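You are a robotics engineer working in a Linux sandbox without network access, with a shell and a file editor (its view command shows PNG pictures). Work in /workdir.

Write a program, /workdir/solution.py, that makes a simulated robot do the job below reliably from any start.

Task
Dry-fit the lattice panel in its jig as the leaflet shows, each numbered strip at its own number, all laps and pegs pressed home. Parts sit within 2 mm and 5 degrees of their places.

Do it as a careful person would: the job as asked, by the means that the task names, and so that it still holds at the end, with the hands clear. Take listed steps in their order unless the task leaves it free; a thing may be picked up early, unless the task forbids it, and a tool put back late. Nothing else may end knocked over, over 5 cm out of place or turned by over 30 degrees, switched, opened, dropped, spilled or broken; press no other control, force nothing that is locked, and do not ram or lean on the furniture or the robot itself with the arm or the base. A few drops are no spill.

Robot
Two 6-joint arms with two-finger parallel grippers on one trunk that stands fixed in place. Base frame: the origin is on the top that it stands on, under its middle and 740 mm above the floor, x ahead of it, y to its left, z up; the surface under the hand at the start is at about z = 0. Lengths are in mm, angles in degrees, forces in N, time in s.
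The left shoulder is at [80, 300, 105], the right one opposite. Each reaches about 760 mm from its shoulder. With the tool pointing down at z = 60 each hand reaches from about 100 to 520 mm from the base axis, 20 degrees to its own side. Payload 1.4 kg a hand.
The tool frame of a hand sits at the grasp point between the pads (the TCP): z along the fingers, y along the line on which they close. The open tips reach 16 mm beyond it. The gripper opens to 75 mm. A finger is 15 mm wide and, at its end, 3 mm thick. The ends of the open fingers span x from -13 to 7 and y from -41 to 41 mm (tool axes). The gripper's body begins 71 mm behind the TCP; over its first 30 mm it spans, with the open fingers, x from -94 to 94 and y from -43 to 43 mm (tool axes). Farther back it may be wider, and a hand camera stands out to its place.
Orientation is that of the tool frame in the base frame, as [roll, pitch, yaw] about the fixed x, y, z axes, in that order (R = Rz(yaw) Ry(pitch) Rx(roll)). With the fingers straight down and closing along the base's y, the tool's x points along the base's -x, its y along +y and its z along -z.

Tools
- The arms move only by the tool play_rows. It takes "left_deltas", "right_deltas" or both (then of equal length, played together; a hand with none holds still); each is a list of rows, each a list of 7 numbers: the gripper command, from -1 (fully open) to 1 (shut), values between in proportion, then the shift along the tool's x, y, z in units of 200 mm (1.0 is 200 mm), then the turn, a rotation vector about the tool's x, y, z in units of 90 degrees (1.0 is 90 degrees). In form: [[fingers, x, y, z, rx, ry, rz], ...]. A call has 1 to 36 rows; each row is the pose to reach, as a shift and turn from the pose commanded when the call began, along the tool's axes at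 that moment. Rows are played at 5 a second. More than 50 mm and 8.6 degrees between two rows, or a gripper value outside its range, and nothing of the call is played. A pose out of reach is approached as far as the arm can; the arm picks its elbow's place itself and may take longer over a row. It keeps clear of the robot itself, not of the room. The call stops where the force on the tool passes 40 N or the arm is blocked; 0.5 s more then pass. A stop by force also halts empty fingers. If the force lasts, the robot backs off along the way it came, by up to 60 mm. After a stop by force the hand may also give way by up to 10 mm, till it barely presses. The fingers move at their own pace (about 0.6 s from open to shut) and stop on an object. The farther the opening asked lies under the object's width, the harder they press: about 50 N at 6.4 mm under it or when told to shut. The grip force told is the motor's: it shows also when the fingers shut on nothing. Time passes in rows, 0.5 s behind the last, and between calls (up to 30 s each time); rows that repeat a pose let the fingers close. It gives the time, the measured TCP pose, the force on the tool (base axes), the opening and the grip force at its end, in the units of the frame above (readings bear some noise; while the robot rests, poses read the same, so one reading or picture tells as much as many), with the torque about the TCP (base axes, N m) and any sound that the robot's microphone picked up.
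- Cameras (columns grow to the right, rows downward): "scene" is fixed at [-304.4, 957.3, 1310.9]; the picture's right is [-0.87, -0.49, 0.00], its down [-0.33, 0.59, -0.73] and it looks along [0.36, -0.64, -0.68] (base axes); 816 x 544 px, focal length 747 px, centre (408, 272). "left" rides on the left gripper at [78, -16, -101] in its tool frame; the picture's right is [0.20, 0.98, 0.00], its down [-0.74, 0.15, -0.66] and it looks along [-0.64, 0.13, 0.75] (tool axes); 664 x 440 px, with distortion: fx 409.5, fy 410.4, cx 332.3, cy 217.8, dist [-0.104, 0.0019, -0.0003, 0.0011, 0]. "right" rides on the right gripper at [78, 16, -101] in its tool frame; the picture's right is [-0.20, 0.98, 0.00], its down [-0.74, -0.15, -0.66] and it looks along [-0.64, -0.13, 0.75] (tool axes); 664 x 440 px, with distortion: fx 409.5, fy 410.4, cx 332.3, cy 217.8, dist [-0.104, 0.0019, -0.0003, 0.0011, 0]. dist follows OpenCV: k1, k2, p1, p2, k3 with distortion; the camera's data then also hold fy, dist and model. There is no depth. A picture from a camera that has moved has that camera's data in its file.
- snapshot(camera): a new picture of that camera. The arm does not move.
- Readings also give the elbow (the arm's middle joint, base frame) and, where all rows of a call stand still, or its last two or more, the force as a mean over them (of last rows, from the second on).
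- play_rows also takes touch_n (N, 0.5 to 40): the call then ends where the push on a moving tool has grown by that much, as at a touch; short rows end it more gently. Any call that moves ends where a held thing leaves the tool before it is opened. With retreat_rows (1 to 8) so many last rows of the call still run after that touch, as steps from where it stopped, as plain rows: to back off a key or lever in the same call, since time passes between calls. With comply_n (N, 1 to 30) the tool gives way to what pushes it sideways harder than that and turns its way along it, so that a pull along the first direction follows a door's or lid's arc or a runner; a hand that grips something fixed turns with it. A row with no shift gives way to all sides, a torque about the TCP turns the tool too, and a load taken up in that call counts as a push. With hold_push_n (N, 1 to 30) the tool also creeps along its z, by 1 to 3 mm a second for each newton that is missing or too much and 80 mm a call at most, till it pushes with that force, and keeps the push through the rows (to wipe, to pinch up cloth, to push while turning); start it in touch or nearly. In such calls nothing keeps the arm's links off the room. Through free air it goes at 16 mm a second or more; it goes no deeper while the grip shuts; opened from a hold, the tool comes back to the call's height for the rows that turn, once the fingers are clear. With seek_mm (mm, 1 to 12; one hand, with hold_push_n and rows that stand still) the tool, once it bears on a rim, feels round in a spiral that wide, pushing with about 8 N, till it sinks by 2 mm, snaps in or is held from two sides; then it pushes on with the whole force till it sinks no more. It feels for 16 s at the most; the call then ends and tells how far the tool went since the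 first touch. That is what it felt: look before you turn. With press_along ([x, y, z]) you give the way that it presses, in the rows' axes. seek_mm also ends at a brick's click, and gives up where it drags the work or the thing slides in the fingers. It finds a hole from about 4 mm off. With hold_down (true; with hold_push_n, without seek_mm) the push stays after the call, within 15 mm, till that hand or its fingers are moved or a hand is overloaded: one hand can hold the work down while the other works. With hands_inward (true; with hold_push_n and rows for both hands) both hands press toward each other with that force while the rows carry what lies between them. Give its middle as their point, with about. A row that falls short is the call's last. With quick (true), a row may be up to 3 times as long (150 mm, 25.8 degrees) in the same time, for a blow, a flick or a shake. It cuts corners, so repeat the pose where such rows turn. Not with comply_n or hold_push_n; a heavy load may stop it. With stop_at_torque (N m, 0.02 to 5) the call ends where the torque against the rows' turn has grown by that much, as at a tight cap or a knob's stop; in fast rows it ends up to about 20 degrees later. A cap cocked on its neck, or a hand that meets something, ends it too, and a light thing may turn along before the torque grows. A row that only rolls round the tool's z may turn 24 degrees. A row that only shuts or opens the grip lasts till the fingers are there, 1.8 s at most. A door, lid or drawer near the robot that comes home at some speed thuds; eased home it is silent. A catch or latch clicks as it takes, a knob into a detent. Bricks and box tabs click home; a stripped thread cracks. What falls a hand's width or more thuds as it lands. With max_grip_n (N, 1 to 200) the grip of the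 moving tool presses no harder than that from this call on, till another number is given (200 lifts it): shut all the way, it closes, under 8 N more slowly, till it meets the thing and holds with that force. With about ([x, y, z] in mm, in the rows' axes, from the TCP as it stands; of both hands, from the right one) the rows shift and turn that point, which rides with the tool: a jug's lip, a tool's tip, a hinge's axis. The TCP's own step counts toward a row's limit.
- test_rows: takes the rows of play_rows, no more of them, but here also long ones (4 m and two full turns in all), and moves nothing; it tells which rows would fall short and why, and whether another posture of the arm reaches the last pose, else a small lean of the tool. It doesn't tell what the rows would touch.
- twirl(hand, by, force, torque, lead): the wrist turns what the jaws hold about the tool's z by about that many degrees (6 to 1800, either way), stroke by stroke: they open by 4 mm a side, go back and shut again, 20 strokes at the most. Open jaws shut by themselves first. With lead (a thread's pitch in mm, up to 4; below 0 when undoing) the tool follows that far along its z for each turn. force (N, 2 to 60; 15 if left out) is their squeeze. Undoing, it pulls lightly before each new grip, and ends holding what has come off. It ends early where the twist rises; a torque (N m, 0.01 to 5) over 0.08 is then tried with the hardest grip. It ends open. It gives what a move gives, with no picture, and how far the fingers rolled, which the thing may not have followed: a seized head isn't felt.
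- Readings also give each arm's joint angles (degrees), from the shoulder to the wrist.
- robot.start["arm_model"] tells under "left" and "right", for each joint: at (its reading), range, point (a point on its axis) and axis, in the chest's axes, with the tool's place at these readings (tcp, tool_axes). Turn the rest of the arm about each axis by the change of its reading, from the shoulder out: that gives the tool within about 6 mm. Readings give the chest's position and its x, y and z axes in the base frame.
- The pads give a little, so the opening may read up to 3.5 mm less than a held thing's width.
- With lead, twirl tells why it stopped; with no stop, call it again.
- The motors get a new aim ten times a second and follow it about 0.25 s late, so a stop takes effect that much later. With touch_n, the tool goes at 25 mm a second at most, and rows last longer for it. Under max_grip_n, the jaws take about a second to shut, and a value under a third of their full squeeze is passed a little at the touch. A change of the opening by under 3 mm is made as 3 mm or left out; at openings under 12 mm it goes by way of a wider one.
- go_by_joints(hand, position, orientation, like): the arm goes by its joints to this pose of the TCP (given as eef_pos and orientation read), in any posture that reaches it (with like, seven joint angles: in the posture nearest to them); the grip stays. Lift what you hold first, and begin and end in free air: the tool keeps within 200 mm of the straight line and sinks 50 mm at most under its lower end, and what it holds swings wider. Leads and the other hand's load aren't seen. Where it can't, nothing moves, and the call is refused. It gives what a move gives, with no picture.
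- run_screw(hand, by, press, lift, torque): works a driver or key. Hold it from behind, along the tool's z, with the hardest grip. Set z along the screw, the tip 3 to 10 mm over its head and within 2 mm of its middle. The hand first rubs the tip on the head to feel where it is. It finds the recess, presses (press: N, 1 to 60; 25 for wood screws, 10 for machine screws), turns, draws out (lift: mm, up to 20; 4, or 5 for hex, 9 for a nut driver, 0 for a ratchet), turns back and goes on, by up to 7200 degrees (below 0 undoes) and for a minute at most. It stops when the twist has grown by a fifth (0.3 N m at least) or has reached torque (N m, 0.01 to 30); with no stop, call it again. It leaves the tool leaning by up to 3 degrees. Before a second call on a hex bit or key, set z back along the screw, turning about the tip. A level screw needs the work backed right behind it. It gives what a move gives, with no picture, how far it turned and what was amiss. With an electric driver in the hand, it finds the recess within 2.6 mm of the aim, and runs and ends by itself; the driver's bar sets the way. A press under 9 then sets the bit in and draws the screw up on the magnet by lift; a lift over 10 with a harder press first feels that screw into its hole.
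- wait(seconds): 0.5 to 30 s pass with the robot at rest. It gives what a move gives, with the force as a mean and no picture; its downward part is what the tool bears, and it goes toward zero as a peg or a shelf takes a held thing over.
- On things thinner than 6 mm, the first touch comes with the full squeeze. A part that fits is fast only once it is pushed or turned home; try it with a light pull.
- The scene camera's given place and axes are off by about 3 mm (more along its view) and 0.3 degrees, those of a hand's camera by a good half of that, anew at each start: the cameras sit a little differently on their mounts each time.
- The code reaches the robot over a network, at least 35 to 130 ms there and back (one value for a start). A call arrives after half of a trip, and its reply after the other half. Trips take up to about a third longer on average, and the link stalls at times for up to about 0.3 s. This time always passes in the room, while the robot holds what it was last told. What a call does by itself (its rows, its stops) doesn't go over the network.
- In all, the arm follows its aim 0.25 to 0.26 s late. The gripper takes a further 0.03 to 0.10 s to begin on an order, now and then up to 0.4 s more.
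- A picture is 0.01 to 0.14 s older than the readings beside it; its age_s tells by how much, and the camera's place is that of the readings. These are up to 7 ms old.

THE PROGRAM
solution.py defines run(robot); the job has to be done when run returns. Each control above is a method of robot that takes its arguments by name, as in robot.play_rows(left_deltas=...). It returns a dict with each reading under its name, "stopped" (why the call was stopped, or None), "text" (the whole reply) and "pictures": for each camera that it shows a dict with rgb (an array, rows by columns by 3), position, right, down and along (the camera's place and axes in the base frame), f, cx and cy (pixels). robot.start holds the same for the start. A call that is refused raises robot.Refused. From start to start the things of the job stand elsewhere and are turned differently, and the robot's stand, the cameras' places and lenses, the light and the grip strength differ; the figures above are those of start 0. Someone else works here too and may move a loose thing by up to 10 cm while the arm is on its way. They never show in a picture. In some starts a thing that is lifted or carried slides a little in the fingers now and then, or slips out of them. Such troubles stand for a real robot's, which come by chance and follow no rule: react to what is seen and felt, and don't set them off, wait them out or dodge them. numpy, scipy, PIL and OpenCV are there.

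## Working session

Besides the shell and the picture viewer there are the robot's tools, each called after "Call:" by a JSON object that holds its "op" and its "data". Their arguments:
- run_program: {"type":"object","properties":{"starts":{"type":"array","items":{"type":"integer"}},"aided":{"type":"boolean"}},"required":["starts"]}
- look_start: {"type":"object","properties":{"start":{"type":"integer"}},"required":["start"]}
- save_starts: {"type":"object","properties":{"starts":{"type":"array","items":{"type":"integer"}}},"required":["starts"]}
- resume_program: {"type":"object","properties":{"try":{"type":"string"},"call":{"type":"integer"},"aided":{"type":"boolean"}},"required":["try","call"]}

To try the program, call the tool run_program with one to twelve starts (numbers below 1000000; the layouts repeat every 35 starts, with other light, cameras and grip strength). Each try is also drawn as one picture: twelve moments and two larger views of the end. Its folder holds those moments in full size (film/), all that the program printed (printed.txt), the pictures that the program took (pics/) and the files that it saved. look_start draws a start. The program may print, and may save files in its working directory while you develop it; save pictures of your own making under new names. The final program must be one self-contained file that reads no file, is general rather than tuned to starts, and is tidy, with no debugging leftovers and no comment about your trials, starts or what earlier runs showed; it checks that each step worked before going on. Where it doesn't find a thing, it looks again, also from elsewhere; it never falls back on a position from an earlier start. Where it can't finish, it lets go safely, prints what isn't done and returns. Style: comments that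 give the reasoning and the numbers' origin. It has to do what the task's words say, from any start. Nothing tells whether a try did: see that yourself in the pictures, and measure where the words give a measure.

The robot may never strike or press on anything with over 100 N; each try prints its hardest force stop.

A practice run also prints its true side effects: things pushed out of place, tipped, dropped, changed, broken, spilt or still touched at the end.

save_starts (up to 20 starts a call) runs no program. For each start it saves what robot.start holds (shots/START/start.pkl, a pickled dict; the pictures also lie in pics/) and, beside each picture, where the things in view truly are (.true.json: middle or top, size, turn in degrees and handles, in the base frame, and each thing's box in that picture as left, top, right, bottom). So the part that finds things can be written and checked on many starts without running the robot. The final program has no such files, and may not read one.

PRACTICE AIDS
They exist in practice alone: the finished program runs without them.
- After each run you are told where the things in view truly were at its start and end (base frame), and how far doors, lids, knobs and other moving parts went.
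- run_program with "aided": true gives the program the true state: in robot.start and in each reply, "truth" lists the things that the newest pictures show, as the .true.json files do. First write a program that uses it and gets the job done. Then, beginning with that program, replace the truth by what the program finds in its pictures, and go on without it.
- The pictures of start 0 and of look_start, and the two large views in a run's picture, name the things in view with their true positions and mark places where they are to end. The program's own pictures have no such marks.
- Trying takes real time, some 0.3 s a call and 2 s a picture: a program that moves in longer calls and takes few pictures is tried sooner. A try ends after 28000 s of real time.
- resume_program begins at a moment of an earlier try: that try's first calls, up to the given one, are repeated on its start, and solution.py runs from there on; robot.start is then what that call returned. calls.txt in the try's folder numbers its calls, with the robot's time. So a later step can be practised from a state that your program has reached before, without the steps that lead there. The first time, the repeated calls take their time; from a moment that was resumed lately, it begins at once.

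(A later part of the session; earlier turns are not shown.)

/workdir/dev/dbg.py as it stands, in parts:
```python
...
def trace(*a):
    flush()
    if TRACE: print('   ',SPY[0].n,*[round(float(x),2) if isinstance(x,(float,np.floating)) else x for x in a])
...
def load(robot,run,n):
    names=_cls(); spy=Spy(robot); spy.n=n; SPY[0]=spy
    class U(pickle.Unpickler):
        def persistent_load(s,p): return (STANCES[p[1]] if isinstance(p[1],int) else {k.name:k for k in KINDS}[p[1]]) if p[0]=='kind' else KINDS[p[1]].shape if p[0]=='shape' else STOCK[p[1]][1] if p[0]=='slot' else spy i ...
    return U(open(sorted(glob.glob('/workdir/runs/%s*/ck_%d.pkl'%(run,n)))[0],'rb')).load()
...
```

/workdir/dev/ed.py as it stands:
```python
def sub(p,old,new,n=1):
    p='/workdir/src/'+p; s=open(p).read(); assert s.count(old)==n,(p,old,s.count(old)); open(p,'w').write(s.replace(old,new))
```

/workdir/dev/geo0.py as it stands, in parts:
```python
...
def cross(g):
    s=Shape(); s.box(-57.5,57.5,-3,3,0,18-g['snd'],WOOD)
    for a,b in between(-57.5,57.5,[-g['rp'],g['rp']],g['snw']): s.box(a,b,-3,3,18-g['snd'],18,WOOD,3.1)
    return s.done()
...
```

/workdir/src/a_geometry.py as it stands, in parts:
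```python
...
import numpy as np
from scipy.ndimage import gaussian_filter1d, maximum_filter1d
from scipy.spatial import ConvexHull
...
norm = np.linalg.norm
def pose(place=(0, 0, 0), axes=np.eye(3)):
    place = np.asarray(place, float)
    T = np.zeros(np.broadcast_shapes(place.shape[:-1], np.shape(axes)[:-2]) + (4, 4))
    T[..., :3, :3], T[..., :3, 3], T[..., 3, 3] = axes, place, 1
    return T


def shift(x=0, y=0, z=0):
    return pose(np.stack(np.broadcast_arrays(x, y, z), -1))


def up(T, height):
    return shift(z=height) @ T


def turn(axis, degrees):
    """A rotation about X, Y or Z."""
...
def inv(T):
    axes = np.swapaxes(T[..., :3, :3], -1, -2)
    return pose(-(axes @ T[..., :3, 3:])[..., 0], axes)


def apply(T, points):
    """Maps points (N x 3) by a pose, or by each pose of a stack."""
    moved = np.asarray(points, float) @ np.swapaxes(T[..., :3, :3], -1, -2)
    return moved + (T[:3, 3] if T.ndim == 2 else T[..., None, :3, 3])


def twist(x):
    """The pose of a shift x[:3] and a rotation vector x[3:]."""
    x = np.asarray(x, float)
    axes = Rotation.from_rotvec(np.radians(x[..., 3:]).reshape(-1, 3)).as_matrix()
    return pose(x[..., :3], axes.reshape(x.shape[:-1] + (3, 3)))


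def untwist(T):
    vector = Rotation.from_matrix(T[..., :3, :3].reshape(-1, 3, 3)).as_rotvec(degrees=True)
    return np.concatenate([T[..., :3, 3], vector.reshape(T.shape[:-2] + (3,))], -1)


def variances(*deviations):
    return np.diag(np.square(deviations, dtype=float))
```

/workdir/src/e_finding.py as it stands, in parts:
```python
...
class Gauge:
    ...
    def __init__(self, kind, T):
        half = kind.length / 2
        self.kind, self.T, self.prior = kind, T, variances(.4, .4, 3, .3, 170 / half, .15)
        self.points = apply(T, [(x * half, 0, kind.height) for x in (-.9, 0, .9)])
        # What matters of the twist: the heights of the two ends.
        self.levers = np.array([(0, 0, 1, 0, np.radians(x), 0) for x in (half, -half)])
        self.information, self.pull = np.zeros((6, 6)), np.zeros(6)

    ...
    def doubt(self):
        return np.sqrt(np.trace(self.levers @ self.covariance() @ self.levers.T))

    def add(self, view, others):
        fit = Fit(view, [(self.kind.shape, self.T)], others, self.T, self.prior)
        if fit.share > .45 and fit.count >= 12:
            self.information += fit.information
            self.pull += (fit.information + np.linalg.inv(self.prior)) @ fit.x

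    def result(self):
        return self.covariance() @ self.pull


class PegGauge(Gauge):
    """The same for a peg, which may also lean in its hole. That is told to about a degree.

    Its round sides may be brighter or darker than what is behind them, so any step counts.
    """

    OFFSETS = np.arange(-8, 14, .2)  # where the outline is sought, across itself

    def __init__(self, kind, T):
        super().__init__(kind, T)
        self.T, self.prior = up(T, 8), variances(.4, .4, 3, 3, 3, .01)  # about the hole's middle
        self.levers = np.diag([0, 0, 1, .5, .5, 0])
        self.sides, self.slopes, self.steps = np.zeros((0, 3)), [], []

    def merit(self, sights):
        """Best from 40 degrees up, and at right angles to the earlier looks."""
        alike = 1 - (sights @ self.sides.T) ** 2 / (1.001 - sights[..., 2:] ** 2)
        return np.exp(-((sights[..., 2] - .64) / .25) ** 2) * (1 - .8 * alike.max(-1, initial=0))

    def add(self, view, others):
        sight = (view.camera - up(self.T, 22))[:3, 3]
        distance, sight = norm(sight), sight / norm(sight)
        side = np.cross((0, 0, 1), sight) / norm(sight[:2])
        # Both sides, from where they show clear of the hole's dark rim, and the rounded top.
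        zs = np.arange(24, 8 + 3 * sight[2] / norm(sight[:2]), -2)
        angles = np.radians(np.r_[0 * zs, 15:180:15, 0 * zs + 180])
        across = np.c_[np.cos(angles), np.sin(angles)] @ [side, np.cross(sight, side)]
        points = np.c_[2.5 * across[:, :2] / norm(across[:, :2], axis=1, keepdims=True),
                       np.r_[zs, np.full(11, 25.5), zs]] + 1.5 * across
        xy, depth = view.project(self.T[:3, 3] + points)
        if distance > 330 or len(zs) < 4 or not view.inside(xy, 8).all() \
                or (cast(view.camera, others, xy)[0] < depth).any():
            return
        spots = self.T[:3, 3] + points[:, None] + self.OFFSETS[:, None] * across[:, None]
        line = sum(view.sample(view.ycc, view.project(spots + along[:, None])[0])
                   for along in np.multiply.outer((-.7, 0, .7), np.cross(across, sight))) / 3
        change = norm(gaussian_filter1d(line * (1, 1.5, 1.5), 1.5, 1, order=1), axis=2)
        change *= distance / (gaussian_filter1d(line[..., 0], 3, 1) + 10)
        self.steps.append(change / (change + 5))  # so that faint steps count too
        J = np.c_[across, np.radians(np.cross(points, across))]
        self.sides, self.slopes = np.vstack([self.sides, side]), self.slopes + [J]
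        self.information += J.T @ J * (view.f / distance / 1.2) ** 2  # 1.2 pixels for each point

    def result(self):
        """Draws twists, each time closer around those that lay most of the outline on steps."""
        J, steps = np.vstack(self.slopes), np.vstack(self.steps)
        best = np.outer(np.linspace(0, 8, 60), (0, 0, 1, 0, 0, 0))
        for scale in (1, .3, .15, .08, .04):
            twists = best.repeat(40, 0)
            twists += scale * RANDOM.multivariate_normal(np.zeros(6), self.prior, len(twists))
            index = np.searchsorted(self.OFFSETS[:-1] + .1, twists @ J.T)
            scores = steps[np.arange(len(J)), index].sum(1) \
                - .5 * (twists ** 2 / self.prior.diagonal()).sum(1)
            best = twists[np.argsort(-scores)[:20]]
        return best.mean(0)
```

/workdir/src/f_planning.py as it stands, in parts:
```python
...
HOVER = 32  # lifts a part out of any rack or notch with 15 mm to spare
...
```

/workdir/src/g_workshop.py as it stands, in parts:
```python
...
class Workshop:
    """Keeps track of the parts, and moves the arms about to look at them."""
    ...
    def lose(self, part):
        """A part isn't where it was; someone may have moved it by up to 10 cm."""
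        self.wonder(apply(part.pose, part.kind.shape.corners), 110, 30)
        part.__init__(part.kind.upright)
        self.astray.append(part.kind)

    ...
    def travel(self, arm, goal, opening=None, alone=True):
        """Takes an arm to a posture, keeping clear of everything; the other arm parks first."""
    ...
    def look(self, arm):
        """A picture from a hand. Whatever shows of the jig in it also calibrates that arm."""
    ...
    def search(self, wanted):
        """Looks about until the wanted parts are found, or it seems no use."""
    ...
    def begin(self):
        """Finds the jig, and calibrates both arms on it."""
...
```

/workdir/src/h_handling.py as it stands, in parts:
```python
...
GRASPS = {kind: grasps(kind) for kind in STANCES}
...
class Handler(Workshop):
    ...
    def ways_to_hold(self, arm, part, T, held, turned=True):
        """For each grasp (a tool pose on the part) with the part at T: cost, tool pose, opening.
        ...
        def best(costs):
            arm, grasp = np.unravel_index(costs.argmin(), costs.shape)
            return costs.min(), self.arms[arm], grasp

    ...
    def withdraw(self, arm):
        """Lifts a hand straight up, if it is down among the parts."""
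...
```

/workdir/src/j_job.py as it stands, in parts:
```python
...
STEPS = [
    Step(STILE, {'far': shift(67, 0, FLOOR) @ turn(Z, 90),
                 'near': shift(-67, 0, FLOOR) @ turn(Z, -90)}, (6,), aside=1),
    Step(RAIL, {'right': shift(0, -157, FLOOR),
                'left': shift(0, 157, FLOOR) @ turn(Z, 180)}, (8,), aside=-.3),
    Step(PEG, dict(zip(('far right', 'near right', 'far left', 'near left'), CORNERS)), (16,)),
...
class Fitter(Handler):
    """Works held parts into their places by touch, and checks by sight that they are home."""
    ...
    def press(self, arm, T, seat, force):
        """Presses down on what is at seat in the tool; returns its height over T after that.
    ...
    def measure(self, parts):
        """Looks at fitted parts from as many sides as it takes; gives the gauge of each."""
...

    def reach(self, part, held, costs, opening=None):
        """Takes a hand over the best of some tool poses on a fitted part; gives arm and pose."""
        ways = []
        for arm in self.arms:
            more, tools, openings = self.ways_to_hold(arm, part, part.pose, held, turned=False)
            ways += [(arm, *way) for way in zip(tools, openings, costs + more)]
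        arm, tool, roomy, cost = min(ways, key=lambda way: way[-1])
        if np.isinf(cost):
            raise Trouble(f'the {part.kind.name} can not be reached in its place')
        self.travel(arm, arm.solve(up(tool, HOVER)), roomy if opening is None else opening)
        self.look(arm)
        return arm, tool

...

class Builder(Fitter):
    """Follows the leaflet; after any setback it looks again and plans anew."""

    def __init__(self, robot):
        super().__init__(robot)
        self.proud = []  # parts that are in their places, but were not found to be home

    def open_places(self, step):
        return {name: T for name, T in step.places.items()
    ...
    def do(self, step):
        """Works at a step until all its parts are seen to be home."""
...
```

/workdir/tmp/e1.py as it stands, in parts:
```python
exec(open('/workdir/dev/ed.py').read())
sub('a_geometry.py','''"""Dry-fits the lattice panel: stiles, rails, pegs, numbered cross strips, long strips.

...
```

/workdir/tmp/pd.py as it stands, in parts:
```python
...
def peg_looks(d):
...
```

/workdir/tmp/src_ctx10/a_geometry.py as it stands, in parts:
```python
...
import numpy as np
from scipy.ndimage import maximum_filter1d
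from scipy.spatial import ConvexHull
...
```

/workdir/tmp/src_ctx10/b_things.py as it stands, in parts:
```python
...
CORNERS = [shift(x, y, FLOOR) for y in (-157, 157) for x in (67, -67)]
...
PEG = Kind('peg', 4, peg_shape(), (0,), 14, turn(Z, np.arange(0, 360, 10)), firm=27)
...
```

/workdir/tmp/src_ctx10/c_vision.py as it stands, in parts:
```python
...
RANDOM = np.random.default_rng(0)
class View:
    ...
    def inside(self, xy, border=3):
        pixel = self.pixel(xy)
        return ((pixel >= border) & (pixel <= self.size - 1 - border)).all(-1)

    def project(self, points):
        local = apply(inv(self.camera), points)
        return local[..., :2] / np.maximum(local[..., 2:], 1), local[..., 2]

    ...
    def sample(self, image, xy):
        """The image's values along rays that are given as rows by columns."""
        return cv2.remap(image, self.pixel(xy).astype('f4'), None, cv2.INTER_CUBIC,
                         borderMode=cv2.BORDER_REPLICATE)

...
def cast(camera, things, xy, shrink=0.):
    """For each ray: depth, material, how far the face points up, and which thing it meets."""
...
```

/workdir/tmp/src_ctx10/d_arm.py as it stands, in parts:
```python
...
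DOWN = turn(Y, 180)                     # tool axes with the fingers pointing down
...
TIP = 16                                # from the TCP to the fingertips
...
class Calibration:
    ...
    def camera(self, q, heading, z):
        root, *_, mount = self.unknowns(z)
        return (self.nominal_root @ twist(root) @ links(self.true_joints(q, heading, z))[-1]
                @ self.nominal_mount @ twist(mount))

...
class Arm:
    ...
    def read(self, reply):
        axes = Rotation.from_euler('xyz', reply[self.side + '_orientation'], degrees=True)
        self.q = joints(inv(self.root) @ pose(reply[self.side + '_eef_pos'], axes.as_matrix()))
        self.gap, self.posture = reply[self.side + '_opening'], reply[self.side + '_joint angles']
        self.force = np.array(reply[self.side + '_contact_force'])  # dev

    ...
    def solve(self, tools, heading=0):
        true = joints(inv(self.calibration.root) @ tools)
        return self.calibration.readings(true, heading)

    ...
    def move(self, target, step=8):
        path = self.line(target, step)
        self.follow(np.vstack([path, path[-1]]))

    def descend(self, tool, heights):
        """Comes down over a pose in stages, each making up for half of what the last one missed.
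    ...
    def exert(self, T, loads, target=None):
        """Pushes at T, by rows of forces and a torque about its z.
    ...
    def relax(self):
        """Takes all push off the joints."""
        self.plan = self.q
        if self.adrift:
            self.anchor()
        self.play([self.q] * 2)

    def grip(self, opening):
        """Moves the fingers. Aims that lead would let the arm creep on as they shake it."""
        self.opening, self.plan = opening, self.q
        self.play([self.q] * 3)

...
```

```bash
cd /workdir && python3 - <<'E'
s=open('/workdir/src/j_job.py').read()
a=s.index("    def reach(self, part, held"); b=s.index("class Builder(Fitter):")
s=s[:a]+'''    def reach(self, part, held, costs, shut):
        """Goes over the best of some tool poses on a fitted part; gives arm and pose, or Nones."""
        ways = []
        for arm in self.arms:
            more, tools, openings = self.ways_to_hold(arm, part, part.pose, held, turned=False)
            ways += [(arm, *way) for way in zip(tools, openings, costs + more)]
        arm, tool, opening, cost = min(ways, key=lambda way: way[-1])
        if np.isinf(cost):
            return None, None
        self.travel(arm, arm.solve(up(tool, HOVER)), 0 if shut else opening)
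        self.look(arm)
        return arm, tool

    def tamp(self, part, x, force):
        """Presses on a fitted part with shut fingertips."""
        spot = shift(x, 0, part.kind.height)
        leans, yaws = (a.ravel() for a in np.meshgrid(range(-10, 41, 10), range(0, 360, 15)))
        # Upright, the tips' middle goes to the spot; leaning, their lower edge does.
        held = (spot @ turn(Z, yaws) @ DOWN @ turn(Y, -leans)
                @ shift(4 * np.sign(leans), 0, -TIP - np.abs(leans) / 40))
        arm, tool = self.reach(part, held, (leans / 20) ** 2, shut=True)
        if arm:
            arm.move(arm.descend(tool, (22, 17, 14)), step=2.5)
            self.press(arm, part.pose @ spot, inv(tool) @ part.pose @ spot, force)
            trace('tamped', part.kind.name, x, (arm.tool - tool)[2, 3])
            self.withdraw(arm)

    def square(self, peg, lean):
        """Rights a peg that leans (by a rotation vector), by pinching it between upright pads."""
        held, costs = GRASPS[PEG]
        held = (PEG.alike[:, None] @ held).reshape(-1, 4, 4)
        left = (peg.pose @ held)[:, :3, Y] @ lean  # the pads can't right it about their own axis
        arm, tool = self.reach(peg, held, np.resize(costs, len(held)) + left ** 2, shut=False)
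        if arm:
            arm.descend(tool, (24, 16, 7, 0))
            for opening in (0, arm.opening):
                arm.grip(opening)
                arm.relax()
                trace('squared', peg.pose[:2, 3], lean, tool[:3, Y] @ lean, untwist(inv(tool) @ arm.tool), arm.gap)
            self.withdraw(arm)

    def inspect(self, step):
        """Checks all that is fitted, presses home what stands proud, and rights leaning pegs.

        A part of this step that still isn't home counts as loose again. Others are returned.
        """
        parts = [part for part in self.parts if part.fitted]
        for last in (False, False, True):
            gauges, seats = self.measure(parts), {}
            for part, gauge in gauges.items():
                if gauge.doubt() > 2:
                    continue
                seats[part] = gauge.result()
                # The task allows 2 mm and 5 degrees; what was just fitted is held to less.
                height, lean = (1.6, 4) if last or part.kind is not step.kind else (1.3, 2.8)
                ends = gauge.ends @ seats[part]
                if ends.max() < height and norm(seats[part][3:]) < lean:
                    parts.remove(part)
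                elif last:
                    continue
                elif part.kind is not PEG:
                    for x in np.array([-.4, .4])[ends > 1]:
                        self.tamp(part, x * part.kind.length, 15)
                elif ends.max() < height:
                    self.square(part, seats[part][3:])
                else:
                    self.tamp(part, 0, PEG.firm)
        for part in parts:
            if part.kind is step.kind and part.kind is not PEG:
                if part in seats:
                    part.pose, part.fitted = part.pose @ twist(seats[part]), False
                else:
                    self.lose(part)
        return [part for part in parts if part.fitted]


'''+s[b:]
open('/workdir/src/j_job.py','w').write(s)
exec(open('/workdir/dev/ed.py').read())
sub('e_finding.py','''        # What matters of the twist: the heights of the two ends.
        self.levers = np.array([(0, 0, 1, 0, np.radians(x), 0) for x in (half, -half)])
''','''        # How a twist lifts the two ends, which is all that matters of it.
        self.ends = self.levers = np.array([(0, 0, 1, 0, np.radians(x), 0) for x in (half, -half)])
''')
sub('e_finding.py','''        self.T, self.prior = up(T, 8), variances(.4, .4, 3, 3, 3, .01)  # about the hole's middle
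''','''        self.T = pose(T[:3, 3] + (0, 0, 8))  # it leans about the hole's middle
        self.prior = variances(.4, .4, 3, 3, 3, .01)
''')
E
cat > tmp/p6.py <<'E'
exec(open('/workdir/tmp/pd.py').read())
import re
for name in sys.argv[1:]:
    LL=peg_looks(name); t=max([0]+[int(m) for m in re.findall(r'(\d+) tamped peg',open('/workdir/runs/%s/log.txt'%name).read())])
    for j in range(4):
        out=''
        for dz in (0,-2.5,-6):
            g=PegGauge(PEG,up(CORNERS[j],dz))
            for jj,n,v,o in LL:
                if jj==j and n>t: g.add(v,o if dz==0 else v.hand)
            t0=time.time(); out+=' | %s'%(g.result()[:5] if g.steps else None)
        print(name,j,len(g.steps),round(g.doubt(),2),out,round(time.time()-t0,2))
E
OMP_NUM_THREADS=1 python3 tmp/p6.py 039_start109 039_start19 039_start21
```

```text
039_start109 0 11 0.49  | [-0.12 -0.12 -0.77  4.12 -3.19] | [ 0.02 -0.07  1.8   3.93 -3.13] | [ 0.02  0.09  5.09  3.99 -2.22] 0.04
039_start109 1 2 0.78  | [-0.11 -0.01 -0.66  0.26 -1.53] | [-0.1  -0.01  1.69 -0.17 -1.47] | [ 0.    0.03  4.6  -0.55 -1.47] 0.01
039_start109 2 5 0.63  | [ 0.01  0.1  -0.28 -0.91 -0.87] | [ 0.04  0.08  1.93 -1.13 -0.95] | [-0.06  0.12  1.    0.55 -0.57] 0.02
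039_start109 3 4 0.9  | [ 0.06 -0.02 -0.34 -0.28 -0.31] | [ 0.05 -0.02  1.94 -0.61 -0.26] | [ 0.05 -0.    4.34 -1.17 -0.28] 0.01
039_start19 0 9 0.59  | [-0.05 -0.01 -0.17 -2.2  -2.84] | [-0.01  0.11  2.28 -1.53 -2.77] | [-0.04  0.15  4.7  -0.55 -1.83] 0.03
039_start19 1 1 2.47  | [-0.02  0.01 -0.03 -0.29 -0.28] | [-0.04 -0.03  1.12  0.73 -0.77] | [-0.06 -0.07  2.46  1.83 -1.31] 0.0
039_start19 2 11 0.48  | [-0.15 -0.08 -0.19 -0.36 -1.41] | [ 0.05 -0.04  2.09 -0.16 -1.88] | [ 0.21 -0.03  2.65  0.06 -1.91] 0.04
039_start19 3 4 0.68  | [-0.04  0.11 -0.7  -0.56 -0.75] | [ 0.1   0.15  1.64 -0.6  -1.04] | [-0.01  0.09  1.19 -1.09 -0.42] 0.01
039_start21 0 7 0.57  | [ 0.01  0.07 -0.31  0.96 -1.04] | [ 0.02 -0.01  2.01  0.59 -0.84] | [ 0.23  0.06  4.79  0.58 -1.24] 0.02
039_start21 1 3 0.72  | [-0.07 -0.14 -0.19  0.78 -0.17] | [-0.01 -0.06  2.14  0.86 -0.7 ] | [ 0.09 -0.05 -0.05  1.88  0.42] 0.01
039_start21 2 11 0.48  | [-0.08  0.08 -0.11  0.06 -0.32] | [-0.01  0.07  2.22 -0.09 -0.5 ] | [-0.05  0.04  5.25 -0.18 -0.14] 0.04
039_start21 3 12 0.41  | [-0.12 -0.19 -0.29 -0.64 -0.54] | [ 0.08 -0.19  2.11 -0.55 -1.15] | [ 0.18 -0.04  1.04  0.12 -1.21] 0.04
```

```bash
cd /workdir && python3 - <<'E'
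exec(open('/workdir/dev/ed.py').read())
sub('e_finding.py',"variances(.4, .4, 3, 3, 3, .01)","variances(.4, .4, 8, 3, 3, .01)")
sub('e_finding.py','''        best = np.outer(np.linspace(0, 8, 60), (0, 0, 1, 0, 0, 0))
        for scale in (1, .3, .15, .08, .04):
            twists = best.repeat(40, 0)
''','''        best = np.zeros((200, 6))
        for scale in (1, .2, .1, .05, .02):
            twists = best.repeat(100, 0)
''')
E
cat > tmp/p7.py <<'E'
exec(open('/workdir/tmp/pd.py').read())
import re
Z_=[]
for d in sorted(glob.glob('/workdir/runs/03[679]_*')):
    name=os.path.basename(d); LL=peg_looks(name)
    for j in range(4):
        row=[]
        for dz in (0,-3,-6,-10):
            g=PegGauge(PEG,up(CORNERS[j],dz))
            for jj,n,v,o in LL[::-1]:
                if jj==j and g.doubt()>.8: g.add(v,v.hand)
            row.append(g.result()[2]+dz if g.doubt()<.8 else np.nan)
        Z_.append(row)
Z_=np.array(Z_); print(np.isfinite(Z_).sum(0)); print(np.nanpercentile(Z_,(0,3,10,50,90,100),axis=0))
E
OMP_NUM_THREADS=1 python3 tmp/p7.py
```

```text
[88 87 86 86]
[[ -2.22  -2.22  -8.17 -12.85]
 [ -1.32  -2.12  -6.26 -10.58]
 [ -0.86  -1.64  -4.66  -9.61]
 [ -0.4   -0.66  -1.49  -7.83]
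 [  0.08  -0.18  -0.32  -0.74]
 [  0.39   0.44   0.42   0.65]]
```

```bash
cd /workdir && python3 - <<'E'
exec(open('/workdir/dev/ed.py').read())
sub('a_geometry.py',"import gaussian_filter1d, maximum_filter1d","import maximum_filter1d")
s=open('/workdir/src/e_finding.py').read()
s=s[:s.index("class PegGauge")]+'''class PegGauge(Gauge):
    """The same for a peg, which may also lean in its hole. That is told to about a degree.

    Its round sides may be brighter or darker than what is behind them, so any step counts.
    """

    # Where each point of the outline is sought: so far aside, and so far up as the camera sees it.
    SOUGHT = np.arange(-5, 5, .2), np.arange(-5, 15, .2)

    def __init__(self, kind, T):
        super().__init__(kind, T)
        self.pivot = T[:3, 3] + (0, 0, 8)  # it leans about the hole's middle
        self.prior, self.levers = variances(.4, .4, 8, 3, 3, .01), np.diag([0, 0, 1, .5, .5, 0])
        self.sides, self.looks = np.zeros((0, 3)), []

    def merit(self, sights):
        """Best from 40 degrees up, and at right angles to the earlier looks."""
        alike = 1 - (sights @ self.sides.T) ** 2 / (1.001 - sights[..., 2:] ** 2)
        return np.exp(-((sights[..., 2] - .64) / .25) ** 2) * (1 - .8 * alike.max(-1, initial=0))

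    def add(self, view, others):
        sight = view.camera[:3, 3] - self.points[1]
        distance, sight = norm(sight), sight / norm(sight)
        side = np.cross((0, 0, 1), sight) / norm(sight[:2])
        axes = np.array([side, np.cross(sight, side)])
        # Both sides, as far as they show clear of the hole's dark rim, and the top, whose edge is
        # rounded by 1.5 mm.
        zs = np.arange(24, 8 + 3 * sight[2] / norm(sight[:2]), -2)
        angles = np.radians(np.r_[0 * zs, 15:180:15, 0 * zs + 180])
        across = np.c_[np.cos(angles), np.sin(angles)] @ axes
        points = np.c_[2.5 * across[:, :2] / norm(across[:, :2], axis=1, keepdims=True),
                       np.r_[zs, np.full(11, 25.5), zs]] + 1.5 * across
        xy, depth = view.project(self.pivot + points)
        if distance > 330 or len(zs) < 4 or not view.inside(xy, 8).all() \\
                or (cast(view.camera, others, xy)[0] < depth).any():
            return
        spots = self.pivot + points[:, None] + list(itertools.product(*self.SOUGHT)) @ axes
        soft, pixel = cv2.GaussianBlur(view.ycc, (0, 0), .6), distance / view.f
        inner, outer = (view.sample(soft, view.project(spots + way * across[:, None])[0])
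                        for way in (-pixel, pixel))
        steps = norm((outer - inner) * (1, 1.5, 1.5), axis=2) / (outer + inner + 20)[..., 0]
        slopes = [np.c_[way, np.radians(np.cross(points, way))]
                  for way in np.broadcast_arrays(across, *axes)]
        self.looks.append((steps / (steps + SAT), slopes[1:]))  # so that faint steps count too
        self.sides = np.vstack([self.sides, side])
        self.information += slopes[0].T @ slopes[0] / (1.2 * pixel) ** 2

    def result(self):
        """Draws twists, each time closer around those that lay most of the outline on steps."""
        best = np.zeros((200, 6))
        for scale in (1, .2, .1, .05, .02):
            twists = best.repeat(100, 0)
            twists += scale * RANDOM.multivariate_normal(np.zeros(6), self.prior, len(twists))
            scores = -.5 * (twists ** 2 / self.prior.diagonal()).sum(1)
            for steps, slopes in self.looks:
                aside, upward = (np.searchsorted(ticks[:-1] + .1, twists @ J.T)
                                 for ticks, J in zip(self.SOUGHT, slopes))
                scores += steps[np.arange(len(steps)), aside * len(self.SOUGHT[1]) + upward].sum(1)
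            best = twists[np.argsort(-scores)[:20]]
        return best.mean(0)

'''
open('/workdir/src/e_finding.py','w').write(s)
E
cat > tmp/p7.py <<'E'
exec(open('/workdir/tmp/pd.py').read())
import re
SAT=float(sys.argv[1]); Z_=[]
for d in sorted(glob.glob('/workdir/runs/03[79]_*')):
    name=os.path.basename(d); LL=peg_looks(name); tl=[]
    for j in range(4):
        row=[]
        for dz in (0,-3,-6,-10):
            g=PegGauge(PEG,up(CORNERS[j],dz))
            for jj,n,v,o in LL[::-1]:
                if jj==j and g.doubt()>.8: g.add(v,v.hand)
            x=g.result() if g.doubt()<.8 else np.full(6,np.nan); row.append(x[2]+dz)
            if dz==0: tl.append(norm(x[3:]))
        Z_.append(row)
    if '039' in name: print(name,np.array(tl))
Z_=np.array(Z_); print(SAT,np.isfinite(Z_).sum(0)); print(np.nanpercentile(Z_,(0,3,10,50,90,100),axis=0).T)
E
(OMP_NUM_THREADS=1 python3 tmp/p7.py .06 > tmp/o1 2>&1 & OMP_NUM_THREADS=1 python3 tmp/p7.py .15 > tmp/o2 2>&1; wait); cat tmp/o1 tmp/o2
```

```text
039_start105 [1.58 0.49 2.31 1.37]
039_start109 [4.45 1.24 1.98 0.63]
039_start19 [2.83  nan 1.49 1.01]
039_start21 [0.95 1.01 0.56 1.14]
0.06 [60 60 59 58]
[[-12.64  -7.47  -1.85  -0.38   0.12   0.46]
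 [-12.1   -3.15  -1.51  -0.33   0.11   0.59]
 [-12.46  -7.58  -1.99  -0.28   0.23   0.57]
 [-13.    -9.98  -2.02  -0.14   0.39   0.49]]
039_start105 [1.71 0.6  2.31 1.2 ]
039_start109 [4.59 1.27 1.85 0.6 ]
039_start19 [2.92  nan 1.57 1.05]
039_start21 [0.98 1.06 0.35 1.01]
0.15 [60 60 59 58]
[[-14.47 -11.36  -1.92  -0.37   0.1    2.66]
 [-12.14  -7.47  -1.87  -0.32   0.15   2.84]
 [-12.52  -9.98  -2.25  -0.26   0.2    0.7 ]
 [-13.25 -10.57  -3.7   -0.16   0.37   0.62]]
```

```bash
cd /workdir && python3 - <<'E'
exec(open('/workdir/dev/ed.py').read())
sub('e_finding.py','''        inner, outer = (view.sample(soft, view.project(spots + way * across[:, None])[0])
                        for way in (-pixel, pixel))
        steps = norm((outer - inner) * (1, 1.5, 1.5), axis=2) / (outer + inner + 20)[..., 0]
''','''
        def change(ways):
            a, b = (view.sample(soft, view.project(spots + t * ways[:, None])[0])
                    for t in (-pixel, pixel))
            return norm((a - b) * (1, 1.5, 1.5), axis=2) / (a + b + 20)[..., 0]

        steps = (change(across) - change(np.cross(across, sight))).clip(0)
''')
E
(OMP_NUM_THREADS=1 python3 tmp/p7.py .03 > tmp/o1 2>&1 & OMP_NUM_THREADS=1 python3 tmp/p7.py .08 > tmp/o2 2>&1; wait); cat tmp/o1 tmp/o2
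```

```text
039_start105 [1.31 0.55 1.42 1.44]
039_start109 [3.97 1.74 2.87 0.83]
039_start19 [3.87  nan 1.9  0.81]
039_start21 [1.23 1.51 0.54 0.42]
0.03 [60 60 59 58]
[[-6.23 -1.67 -1.24 -0.23  0.58  0.95]
 [-6.46 -1.79 -1.26 -0.23  0.55  0.92]
 [-6.35 -1.62 -1.24 -0.16  0.56  1.02]
 [-6.34 -1.76 -0.84 -0.02  0.75  1.24]]
039_start105 [1.84 0.54 1.44 1.33]
039_start109 [4.48 1.2  1.39 0.73]
039_start19 [3.73  nan 1.78 0.84]
039_start21 [1.15 0.99 0.73 0.38]
0.08 [60 60 59 58]
[[-1.9  -1.75 -0.92 -0.22  0.47  0.88]
 [-1.9  -1.76 -0.77 -0.2   0.46  0.92]
 [-1.81 -1.69 -0.74 -0.09  0.49  0.92]
 [-6.49 -1.29 -0.62  0.04  0.73  1.23]]
```

```bash
cd /workdir && python3 - <<'E'
exec(open('/workdir/dev/ed.py').read())
sub('e_finding.py',"steps + SAT","steps + .08")
sub('e_finding.py',"np.diag([0, 0, 1, .5, .5, 0])","np.diag([0, 0, 1, .6, .6, 0])")
E
cat > dev/x10.py <<'E'
# aided experiment: frame + pegs, then tilt the pegs on purpose and inspect; compares with the true tilt
TRUE={}
_look2=Workshop.look
def look2(self,arm):
    v=_look2(self,arm); tr=self.robot.truth or []
    if isinstance(tr,dict): tr=sum((x for x in tr.values() if isinstance(x,list)),[])
    for t in tr:
        if t.get('name')=='corner peg' and self.base is not None:
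            p=apply(self.base,[t['centre']])[0]
            for j,C in enumerate(CORNERS):
                if norm(p[:2]-C[:2,3])<25: TRUE[j]=(t['tilt'],t['centre'][2],self.robot.n)
    return v
Workshop.look=look2
_measure=Fitter.measure
def measure(self,parts):
    n0=self.robot.n; g=_measure(self,parts)
    for p in parts:
        if p.kind is PEG:
            j=int(np.argmin([norm(p.pose[:2,3]-C[:2,3]) for C in CORNERS])); x=g[p].result() if g[p].looks else np.zeros(6)
            print('PEG',n0,self.robot.n,j,'looks',len(g[p].looks),'doubt %.2f z %.1f tilt %.1f'%(g[p].doubt(),x[2],norm(x[3:])),x[3:5],'true',TRUE.get(j))
    return g
Fitter.measure=measure
_run=run
def run(robot):
    def job(w):
        w.begin(); w.search(w.parts)
        for step in STEPS[:3]: w.do(step)
        for rep in range(2):
            for peg in [p for p in w.parts if p.kind is PEG]:
                if rep==0: w.tamp(peg,0,27); continue
                held,costs=GRASPS[PEG]; held=(PEG.alike[:,None]@held).reshape(-1,4,4)
                arm,tool=w.reach(peg,held,np.resize(costs,len(held)),False)
                arm.descend(tool,(24,16,7,0)); o=arm.opening; arm.grip(0)
                a=RANDOM.uniform(0,6.28); T=pose(peg.pose[:3,3]+(0,0,28))
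                arm.exert(T,np.array([(5*np.cos(a),5*np.sin(a),-4,0)]*4)); arm.relax(); arm.grip(o); w.withdraw(arm)
            print('PEG disturbed',rep); print('PEG left',w.inspect(STEPS[2]))
    _run(robot,job)
E
dev/build.sh dev/dbg.py dev/xlib.py dev/x1.py dev/x10.py
```

```text
(no output)
```

Call:
{"op": "run_program", "data": {"starts": [109,21], "aided": true}}

```text
start 109: the program ran to its end; ended at 1318 s after 656 calls; force stops 0; side effects: none; picture: runs/040_start109/film.png
truly, at the start (base frame, mm): frame stile middle [170.0, -106.0, 8.0], turned -2.0 degrees; frame rail middle [228.0, -333.0, 8.0], turned 129.0 degrees; frame stile middle [298.0, -176.0, 8.0], turned -176.0 degrees; frame rail middle [381.0, -292.0, 8.0], turned 137.0 degrees; numbered cross strip middle [126.0, 455.0, 9.0], turned 129.0 degrees; numbered cross strip middle [253.0, 405.0, 16.0], turned -90.0 degrees; numbered cross strip middle [294.0, 405.0, 16.0], turned -90.0 degrees; numbered cross strip middle [335.0, 405.0, 16.0], turned -90.0 degrees; numbered cross strip middle [376.0, 405.0, 16.0], turned -90.0 degrees; numbered cross strip middle [417.0, 405.0, 16.0], turned -90.0 degrees; numbered cross strip middle [590.0, 442.0, 9.0], turned -89.0 degrees; long notched strip middle [461.0, 115.0, 16.0], turned -90.0 degrees; long notched strip middle [499.0, 115.0, 16.0], turned -90.0 degrees; corner peg middle [267.0, 520.0, 23.0], turned -90.0 degrees; corner peg middle [312.0, 520.0, 23.0], turned -90.0 degrees; corner peg middle [357.0, 520.0, 23.0], turned -90.0 degrees
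truly, at the end (base frame, mm): frame stile middle [377.0, 115.0, 20.0], turned 90.0 degrees; frame rail middle [310.0, -42.0, 20.0], turned 0.0 degrees; frame stile middle [243.0, 115.0, 20.0], turned -90.0 degrees; frame rail middle [310.0, 272.0, 20.0], turned 180.0 degrees; numbered cross strip middle [126.0, 455.0, 9.0], turned 129.0 degrees; numbered cross strip middle [253.0, 405.0, 16.0], turned -90.0 degrees; numbered cross strip middle [294.0, 405.0, 16.0], turned -90.0 degrees; numbered cross strip middle [335.0, 405.0, 16.0], turned -90.0 degrees; numbered cross strip middle [376.0, 405.0, 16.0], turned -90.0 degrees; numbered cross strip middle [417.0, 405.0, 16.0], turned -90.0 degrees; numbered cross strip middle [590.0, 442.0, 9.0], turned -89.0 degrees; long notched strip middle [461.0, 115.0, 16.0], turned -90.0 degrees; long notched strip middle [499.0, 115.0, 16.0], turned -90.0 degrees; corner peg middle [377.0, 272.0, 30.0], turned -129.0 degrees; corner peg middle [243.0, 273.0, 30.0], turned -110.0 degrees
Setback: stopped in row 10 (right hand): the held thing left the tool; the commanded pose is now the measured one.
    157 DROPPED rail [ -63.72 -386.39   42.79   -0.06    0.24  162.34]
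    449 tamped peg 0 -1.02
    460 tamped peg 0 0.16
    473 tamped peg 0 -0.89
    484 tamped peg 0 -0.12
Not done: cross strip (1), cross strip (2), cross strip (3), cross strip (4), cross strip (5), cross strip (6), cross strip (7), l
END calls 656 pics 104 cpu 72

start 21: the program ran to its end; ended at 1404 s after 671 calls; force stops 0; side effects: none; picture: runs/040_start21/film.png
truly, at the start (base frame, mm): frame stile middle [271.0, -441.0, 8.0], turned 1.0 degrees; frame rail middle [40.0, -544.0, 8.0], turned 76.0 degrees; frame stile middle [264.0, -504.0, 8.0], turned 0.0 degrees; frame rail middle [352.0, -662.0, 8.0], turned -128.0 degrees; numbered cross strip middle [-75.0, -68.0, 9.0], turned 96.0 degrees; numbered cross strip middle [67.0, -40.0, 9.0], turned 84.0 degrees; numbered cross strip middle [232.0, 13.0, 9.0], turned -177.0 degrees; numbered cross strip middle [235.0, 105.0, 16.0], turned -90.0 degrees; numbered cross strip middle [276.0, 105.0, 16.0], turned -90.0 degrees; numbered cross strip middle [317.0, 105.0, 16.0], turned -90.0 degrees; numbered cross strip middle [358.0, 105.0, 16.0], turned -90.0 degrees; long notched strip middle [361.0, -185.0, 16.0], turned -90.0 degrees; long notched strip middle [399.0, -185.0, 16.0], turned -90.0 degrees; corner peg middle [167.0, 220.0, 23.0], turned -90.0 degrees; corner peg middle [212.0, 220.0, 23.0], turned -90.0 degrees; corner peg middle [257.0, 220.0, 23.0], turned -90.0 degrees
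truly, at the end (base frame, mm): frame stile middle [277.0, -185.0, 20.0], turned 90.0 degrees; frame rail middle [211.0, -342.0, 20.0], turned 0.0 degrees; frame stile middle [143.0, -185.0, 20.0], turned -90.0 degrees; frame rail middle [210.0, -28.0, 20.0], turned 180.0 degrees; numbered cross strip middle [-75.0, -68.0, 9.0], turned 96.0 degrees; numbered cross strip middle [67.0, -40.0, 9.0], turned 84.0 degrees; numbered cross strip middle [232.0, 13.0, 9.0], turned -177.0 degrees; numbered cross strip middle [235.0, 105.0, 16.0], turned -90.0 degrees; numbered cross strip middle [276.0, 105.0, 16.0], turned -90.0 degrees; numbered cross strip middle [317.0, 105.0, 16.0], turned -90.0 degrees; numbered cross strip middle [358.0, 105.0, 16.0], turned -90.0 degrees; long notched strip middle [361.0, -185.0, 16.0], turned -90.0 degrees; long notched strip middle [399.0, -185.0, 16.0], turned -90.0 degrees; corner peg middle [143.0, -341.0, 30.0], turned -134.0 degrees; corner peg middle [142.0, -28.0, 30.0], turned -160.0 degrees; corner peg middle [277.0, -342.0, 30.0], turned -134.0 degrees
Setback: stopped in row 17 (right hand): the held thing left the tool; the commanded pose is now the measured one.
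    154 DROPPED rail [  -0.72 -157.54   44.35   -0.02    0.      0.28]
Setback: stopped in row 6 (right hand): the held thing left the tool; the commanded pose is now the measured one.
    206 DROPPED rail [ 119.47 -453.77  128.24    3.91  -10.31 -127.15]
Setback: stopped in row 4 (left hand): the held thing left the tool; the commanded pose is now the measured one.
    258 DROPPED rail [ 74.38 459.92  61.79   0.15  -0.38 179.43]
Trying again, as the rail has caught on a stile.
    516 tamped peg 0 -0.97
    527 tamped peg 0 -0.21
    538 tamped peg 0 -0.93
    551 tamped peg 0 -0.59
Not done: cross strip (1), cross strip (2), cross strip (3), cross strip (4), cross strip (5), cross strip (6), cross strip (7), l
END calls 671 pics 103 cpu 90
```

```bash
cd /workdir && for s in 109 21; do grep -E "^PEG|squared" runs/040_start$s/log.txt | cut -c1-150; done
```

```text
PEG 402 438 0 looks 4 doubt 0.79 z -0.3 tilt 0.7 [-0.64 -0.13] true (0, 30.0, 435)
PEG 402 438 1 looks 4 doubt 0.80 z 0.1 tilt 0.9 [-0.43 -0.79] true (0, 30.0, 438)
PEG 402 438 2 looks 4 doubt 0.77 z -0.5 tilt 1.8 [-0.69 -1.66] true (1, 30.0, 438)
PEG 402 438 3 looks 4 doubt 0.77 z -0.0 tilt 1.7 [ 0.53 -1.67] true (1, 30.0, 438)
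PEG disturbed 0
PEG 486 528 0 looks 4 doubt 0.77 z 0.1 tilt 6.3 [ 4.63 -4.23] true (7, 30.0, 521)
PEG 486 528 1 looks 4 doubt 0.74 z -0.0 tilt 1.8 [-0.38 -1.75] true (1, 30.0, 521)
PEG 486 528 2 looks 4 doubt 0.74 z 0.1 tilt 0.5 [ 0.02 -0.45] true (0, 30.0, 528)
PEG 486 528 3 looks 5 doubt 0.77 z -0.8 tilt 1.8 [-0.19 -1.84] true (1, 30.0, 528)
    540 squared [  67. -157.] [ 4.79 -4.32 -0.  ] 0.23 [-0.28  0.18 -0.7   0.06 -0.11 -0.08] 6.5
    542 squared [  67. -157.] [ 4.79 -4.32 -0.  ] 0.23 [-0.14  0.19 -0.6   0.06 -0.11  0.02] 28.5
PEG 544 556 0 looks 3 doubt 0.75 z 0.1 tilt 1.3 [ 0.72 -1.13] true (2, 30.0, 556)
PEG left []
PEG disturbed 1
PEG 612 652 0 looks 4 doubt 0.80 z -0.3 tilt 1.2 [-0.18 -1.18] true (1, 30.0, 652)
PEG 612 652 1 looks 4 doubt 0.79 z 0.1 tilt 1.3 [-1.01 -0.75] true (1, 30.0, 652)
PEG 612 652 2 looks 5 doubt 0.76 z -0.1 tilt 0.1 [ 0.05 -0.07] true (0, 30.0, 652)
PEG 612 652 3 looks 4 doubt 0.77 z -0.5 tilt 0.9 [-0.35 -0.78] true (1, 30.0, 561)
PEG left []
PEG 463 507 3 looks 4 doubt 0.78 z 0.1 tilt 1.5 [-1.37 -0.6 ] true (1, 30.0, 507)
PEG 463 507 0 looks 3 doubt 0.77 z -0.4 tilt 1.0 [-0.08 -1.02] true (0, 30.0, 507)
PEG 463 507 2 looks 5 doubt 0.74 z 0.1 tilt 0.2 [0.18 0.05] true (0, 30.0, 491)
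PEG 463 507 1 looks 4 doubt 0.73 z -0.0 tilt 0.1 [ 0.05 -0.09] true (0, 30.0, 507)
PEG disturbed 0
PEG 553 586 3 looks 4 doubt 0.75 z -0.0 tilt 0.5 [-0.3  -0.41] true (0, 30.0, 586)
PEG 553 586 0 looks 3 doubt 0.77 z -0.7 tilt 0.8 [-0.19 -0.75] true (1, 30.0, 586)
PEG 553 586 2 looks 4 doubt 0.72 z -0.0 tilt 0.7 [-0.12 -0.73] true (0, 30.0, 491)
PEG 553 586 1 looks 2 doubt 0.79 z -0.2 tilt 0.9 [ 0.74 -0.48] true (0, 30.0, 586)
PEG left []
PEG disturbed 1
PEG 640 667 3 looks 5 doubt 0.77 z -0.1 tilt 1.1 [ 0.4  -1.05] true (0, 30.0, 667)
PEG 640 667 0 looks 3 doubt 0.78 z -0.6 tilt 0.2 [0.08 0.16] true (1, 30.0, 667)
PEG 640 667 2 looks 3 doubt 0.79 z -0.1 tilt 0.5 [ 0.18 -0.47] true (0, 30.0, 491)
PEG 640 667 1 looks 3 doubt 0.78 z -0.2 tilt 0.8 [-0.72  0.36] true (0, 30.0, 667)
PEG left []
```

```bash
cd /workdir && python3 - <<'E'
import pickle,glob
for d in sorted(glob.glob('/workdir/runs/039_*')):
    T=pickle.load(open(d+'/truths.pkl','rb')); M={}
    for n,tr in T[-6:]:
        if isinstance(tr,dict): tr=sum((v for v in tr.values() if isinstance(v,list)),[])
        for t in tr: M[t['name']]=max(M.get(t['name'],0),t.get('tilt',0))
    print(d[-8:],M)
E
grep -n "left the tool\|fall short\|fell short\|out of reach" runs/038_start104/calls.txt runs/038_start103/calls.txt | cut -c1-260; sed -n 100,104p runs/038_start104/calls.txt | cut -c1-200; cat dev/mock.py
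```

```text
start105 {'frame stile': 0, 'frame rail': 0, 'numbered cross strip': 0, 'long notched strip': 0, 'corner peg': 1}
start109 {'frame stile': 0, 'frame rail': 0, 'numbered cross strip': 0, 'long notched strip': 0, 'corner peg': 6, 'leaflet': 0}
_start19 {'frame stile': 0, 'frame rail': 0, 'numbered cross strip': 0, 'long notched strip': 0, 'corner peg': 2}
_start21 {'frame stile': 0, 'frame rail': 0, 'numbered cross strip': 0, 'long notched strip': 0, 'corner peg': 2, 'star knob': 0, 'leaflet': 0, 'hold-down arm': 0}
100 239.4 s play_rows
101 240.4 s play_rows
102 241.7 s play_rows
103 242.7 s play_rows
104 243.9 s play_rows
exec(open('/workdir/dev/lib.py').read())
def trace(*a): pass
NAMES={'frame stile':STILE,'frame rail':RAIL,'corner peg':PEG,'numbered cross strip':CROSS,'long notched strip':LONG}
class Fake:
    Refused=KeyError
    def __init__(s,n): s.start=pickle.load(open('/workdir/shots/%d/start.pkl'%n,'rb'))
def mock(n,seed=None):
    w=Builder(Fake(n)); w.base=inv(shift(*JIG[n]))
    w.views={name: View(p) for name,p in w.robot.start['pictures'].items()}
    rs=np.random.default_rng(seed)
    for a in w.arms:
        a.calibration=Calibration(w.base@a.root,MOUNTS[a.side]); a.calibration.sightings=[(np.zeros(6),)]*3
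        if seed is not None: a.calibration.z=rs.normal(size=30)*.8
        a.q=a.plan=a.aim=w.parking(a); a.adrift=False
        def play(aims,a=a): a.q=a.aim=a.plan; a.gap=a.load[0].kind.width if a.load else a.opening
        a.play=play
    seen=[]
    for f in glob.glob('/workdir/shots/%d/pics/*.true.json'%n):
        for t in json.load(open(f))['things']:
            k=(t['name'],tuple(t['centre']),t['yaw'])
            if t['name'] in NAMES and k not in seen: seen.append(k)
    for name,c,yaw in seen:
        kind=NAMES[name]; T=w.base@shift(c[0],c[1],round(c[2]-kind.height/2))@turn(Z,yaw)
        for slot in SLOTS.get(kind,[]):
            if norm(slot[:3,3]-T[:3,3])<5: T=slot
        w.missing(kind)[0].pose=T
    for kind,slots in SLOTS.items():
        for slot in slots:
            if w.missing(kind) and not w.taken(slot): w.missing(kind)[0].pose=slot
    for k,p in zip(rs.permutation(7),[p for p in w.parts if p.kind is CROSS]): p.tallies[k]=1
    for step in STEPS[:2]:
        for p,T in zip(w.missing(step.kind),step.places.values()): p.pose=T; p.fitted=True
    def drag(part):
        way=w.plan_shove(part)
        if way:
            arm,held,pull=way; w.travel(arm,arm.solve(up(part.pose@held,HOVER)),0); part.pose=part.pose@pose(pull); print('shove',untwist(held),pull)
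        return bool(way)
    w.shove=drag
    w.search=lambda x: True; w.read_numbers=lambda: None
    return w
def play_out(w,log):
    for _ in range(60):
        step=next((s for s in STEPS if w.open_places(s)),None)
        if step is None: return True
        try:
            parts=w.candidates(step); move=w.next_move(step,parts)
            if not move:
                if not any(np.isinf(w.grasp_costs(p,p.pose).min()) and w.shove(p) for p in parts): raise Trouble('no '+step.kind.name)
                log.append('DRAG'); continue
            part,goal,arm,grasp,target=move
            kind=part.kind
            c0,(tool,),(op,)=w.ways_to_hold(arm,part,part.pose,GRASPS[kind][0][[grasp]])
            held=inv(part.pose)@tool
            w.travel(arm,arm.solve(up(tool,HOVER)),op)
            arm.load=part,inv(held); part.pose=None; arm.gap=kind.width
            (c1,),(tool,),_=w.ways_to_hold(arm,part,up(target,2.5),held[None])
            w.travel(arm,arm.solve(up(tool,HOVER-2.5)))
            part.pose=up(tool,-2.5)@inv(held); arm.load=None; part.fitted=target is goal; arm.opening=kind.width+9
            c=c0[0]+c1+GRASPS[kind][1][grasp]
            if target is not goal: log.append('%s:stop'%kind.name[:4])
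            if c>9: log.append('%s:%.0f'%(kind.name[:4],c))
            w.setbacks=0
        except Trouble as t:
            log.append('!!'+str(t)); w.setbacks+=1
            for a in w.arms:
                if a.load: a.load[0].pose=a.planned@a.load[1]; a.load[0].pose[2,3]-=HOVER; a.load=None
            if w.setbacks>1:
                for p in w.parts:
                    if p.kind is step.kind and not p.fitted:
                        log.append('at %s'%untwist(inv(w.base)@p.pose)[[0,1,5]].round())
                for p,T in zip([p for p in w.parts if p.kind is step.kind and not p.fitted],w.open_places(step).values()): p.pose=T; p.fitted=True
                w.setbacks=0
if __name__=='__main__':
    for n in map(int,sys.argv[1:]):
        t=time.time(); log=[]; w=mock(n); play_out(w,log); print(n,JIG[n],'%.0fs'%(time.time()-t),' '.join(log),flush=True)
```

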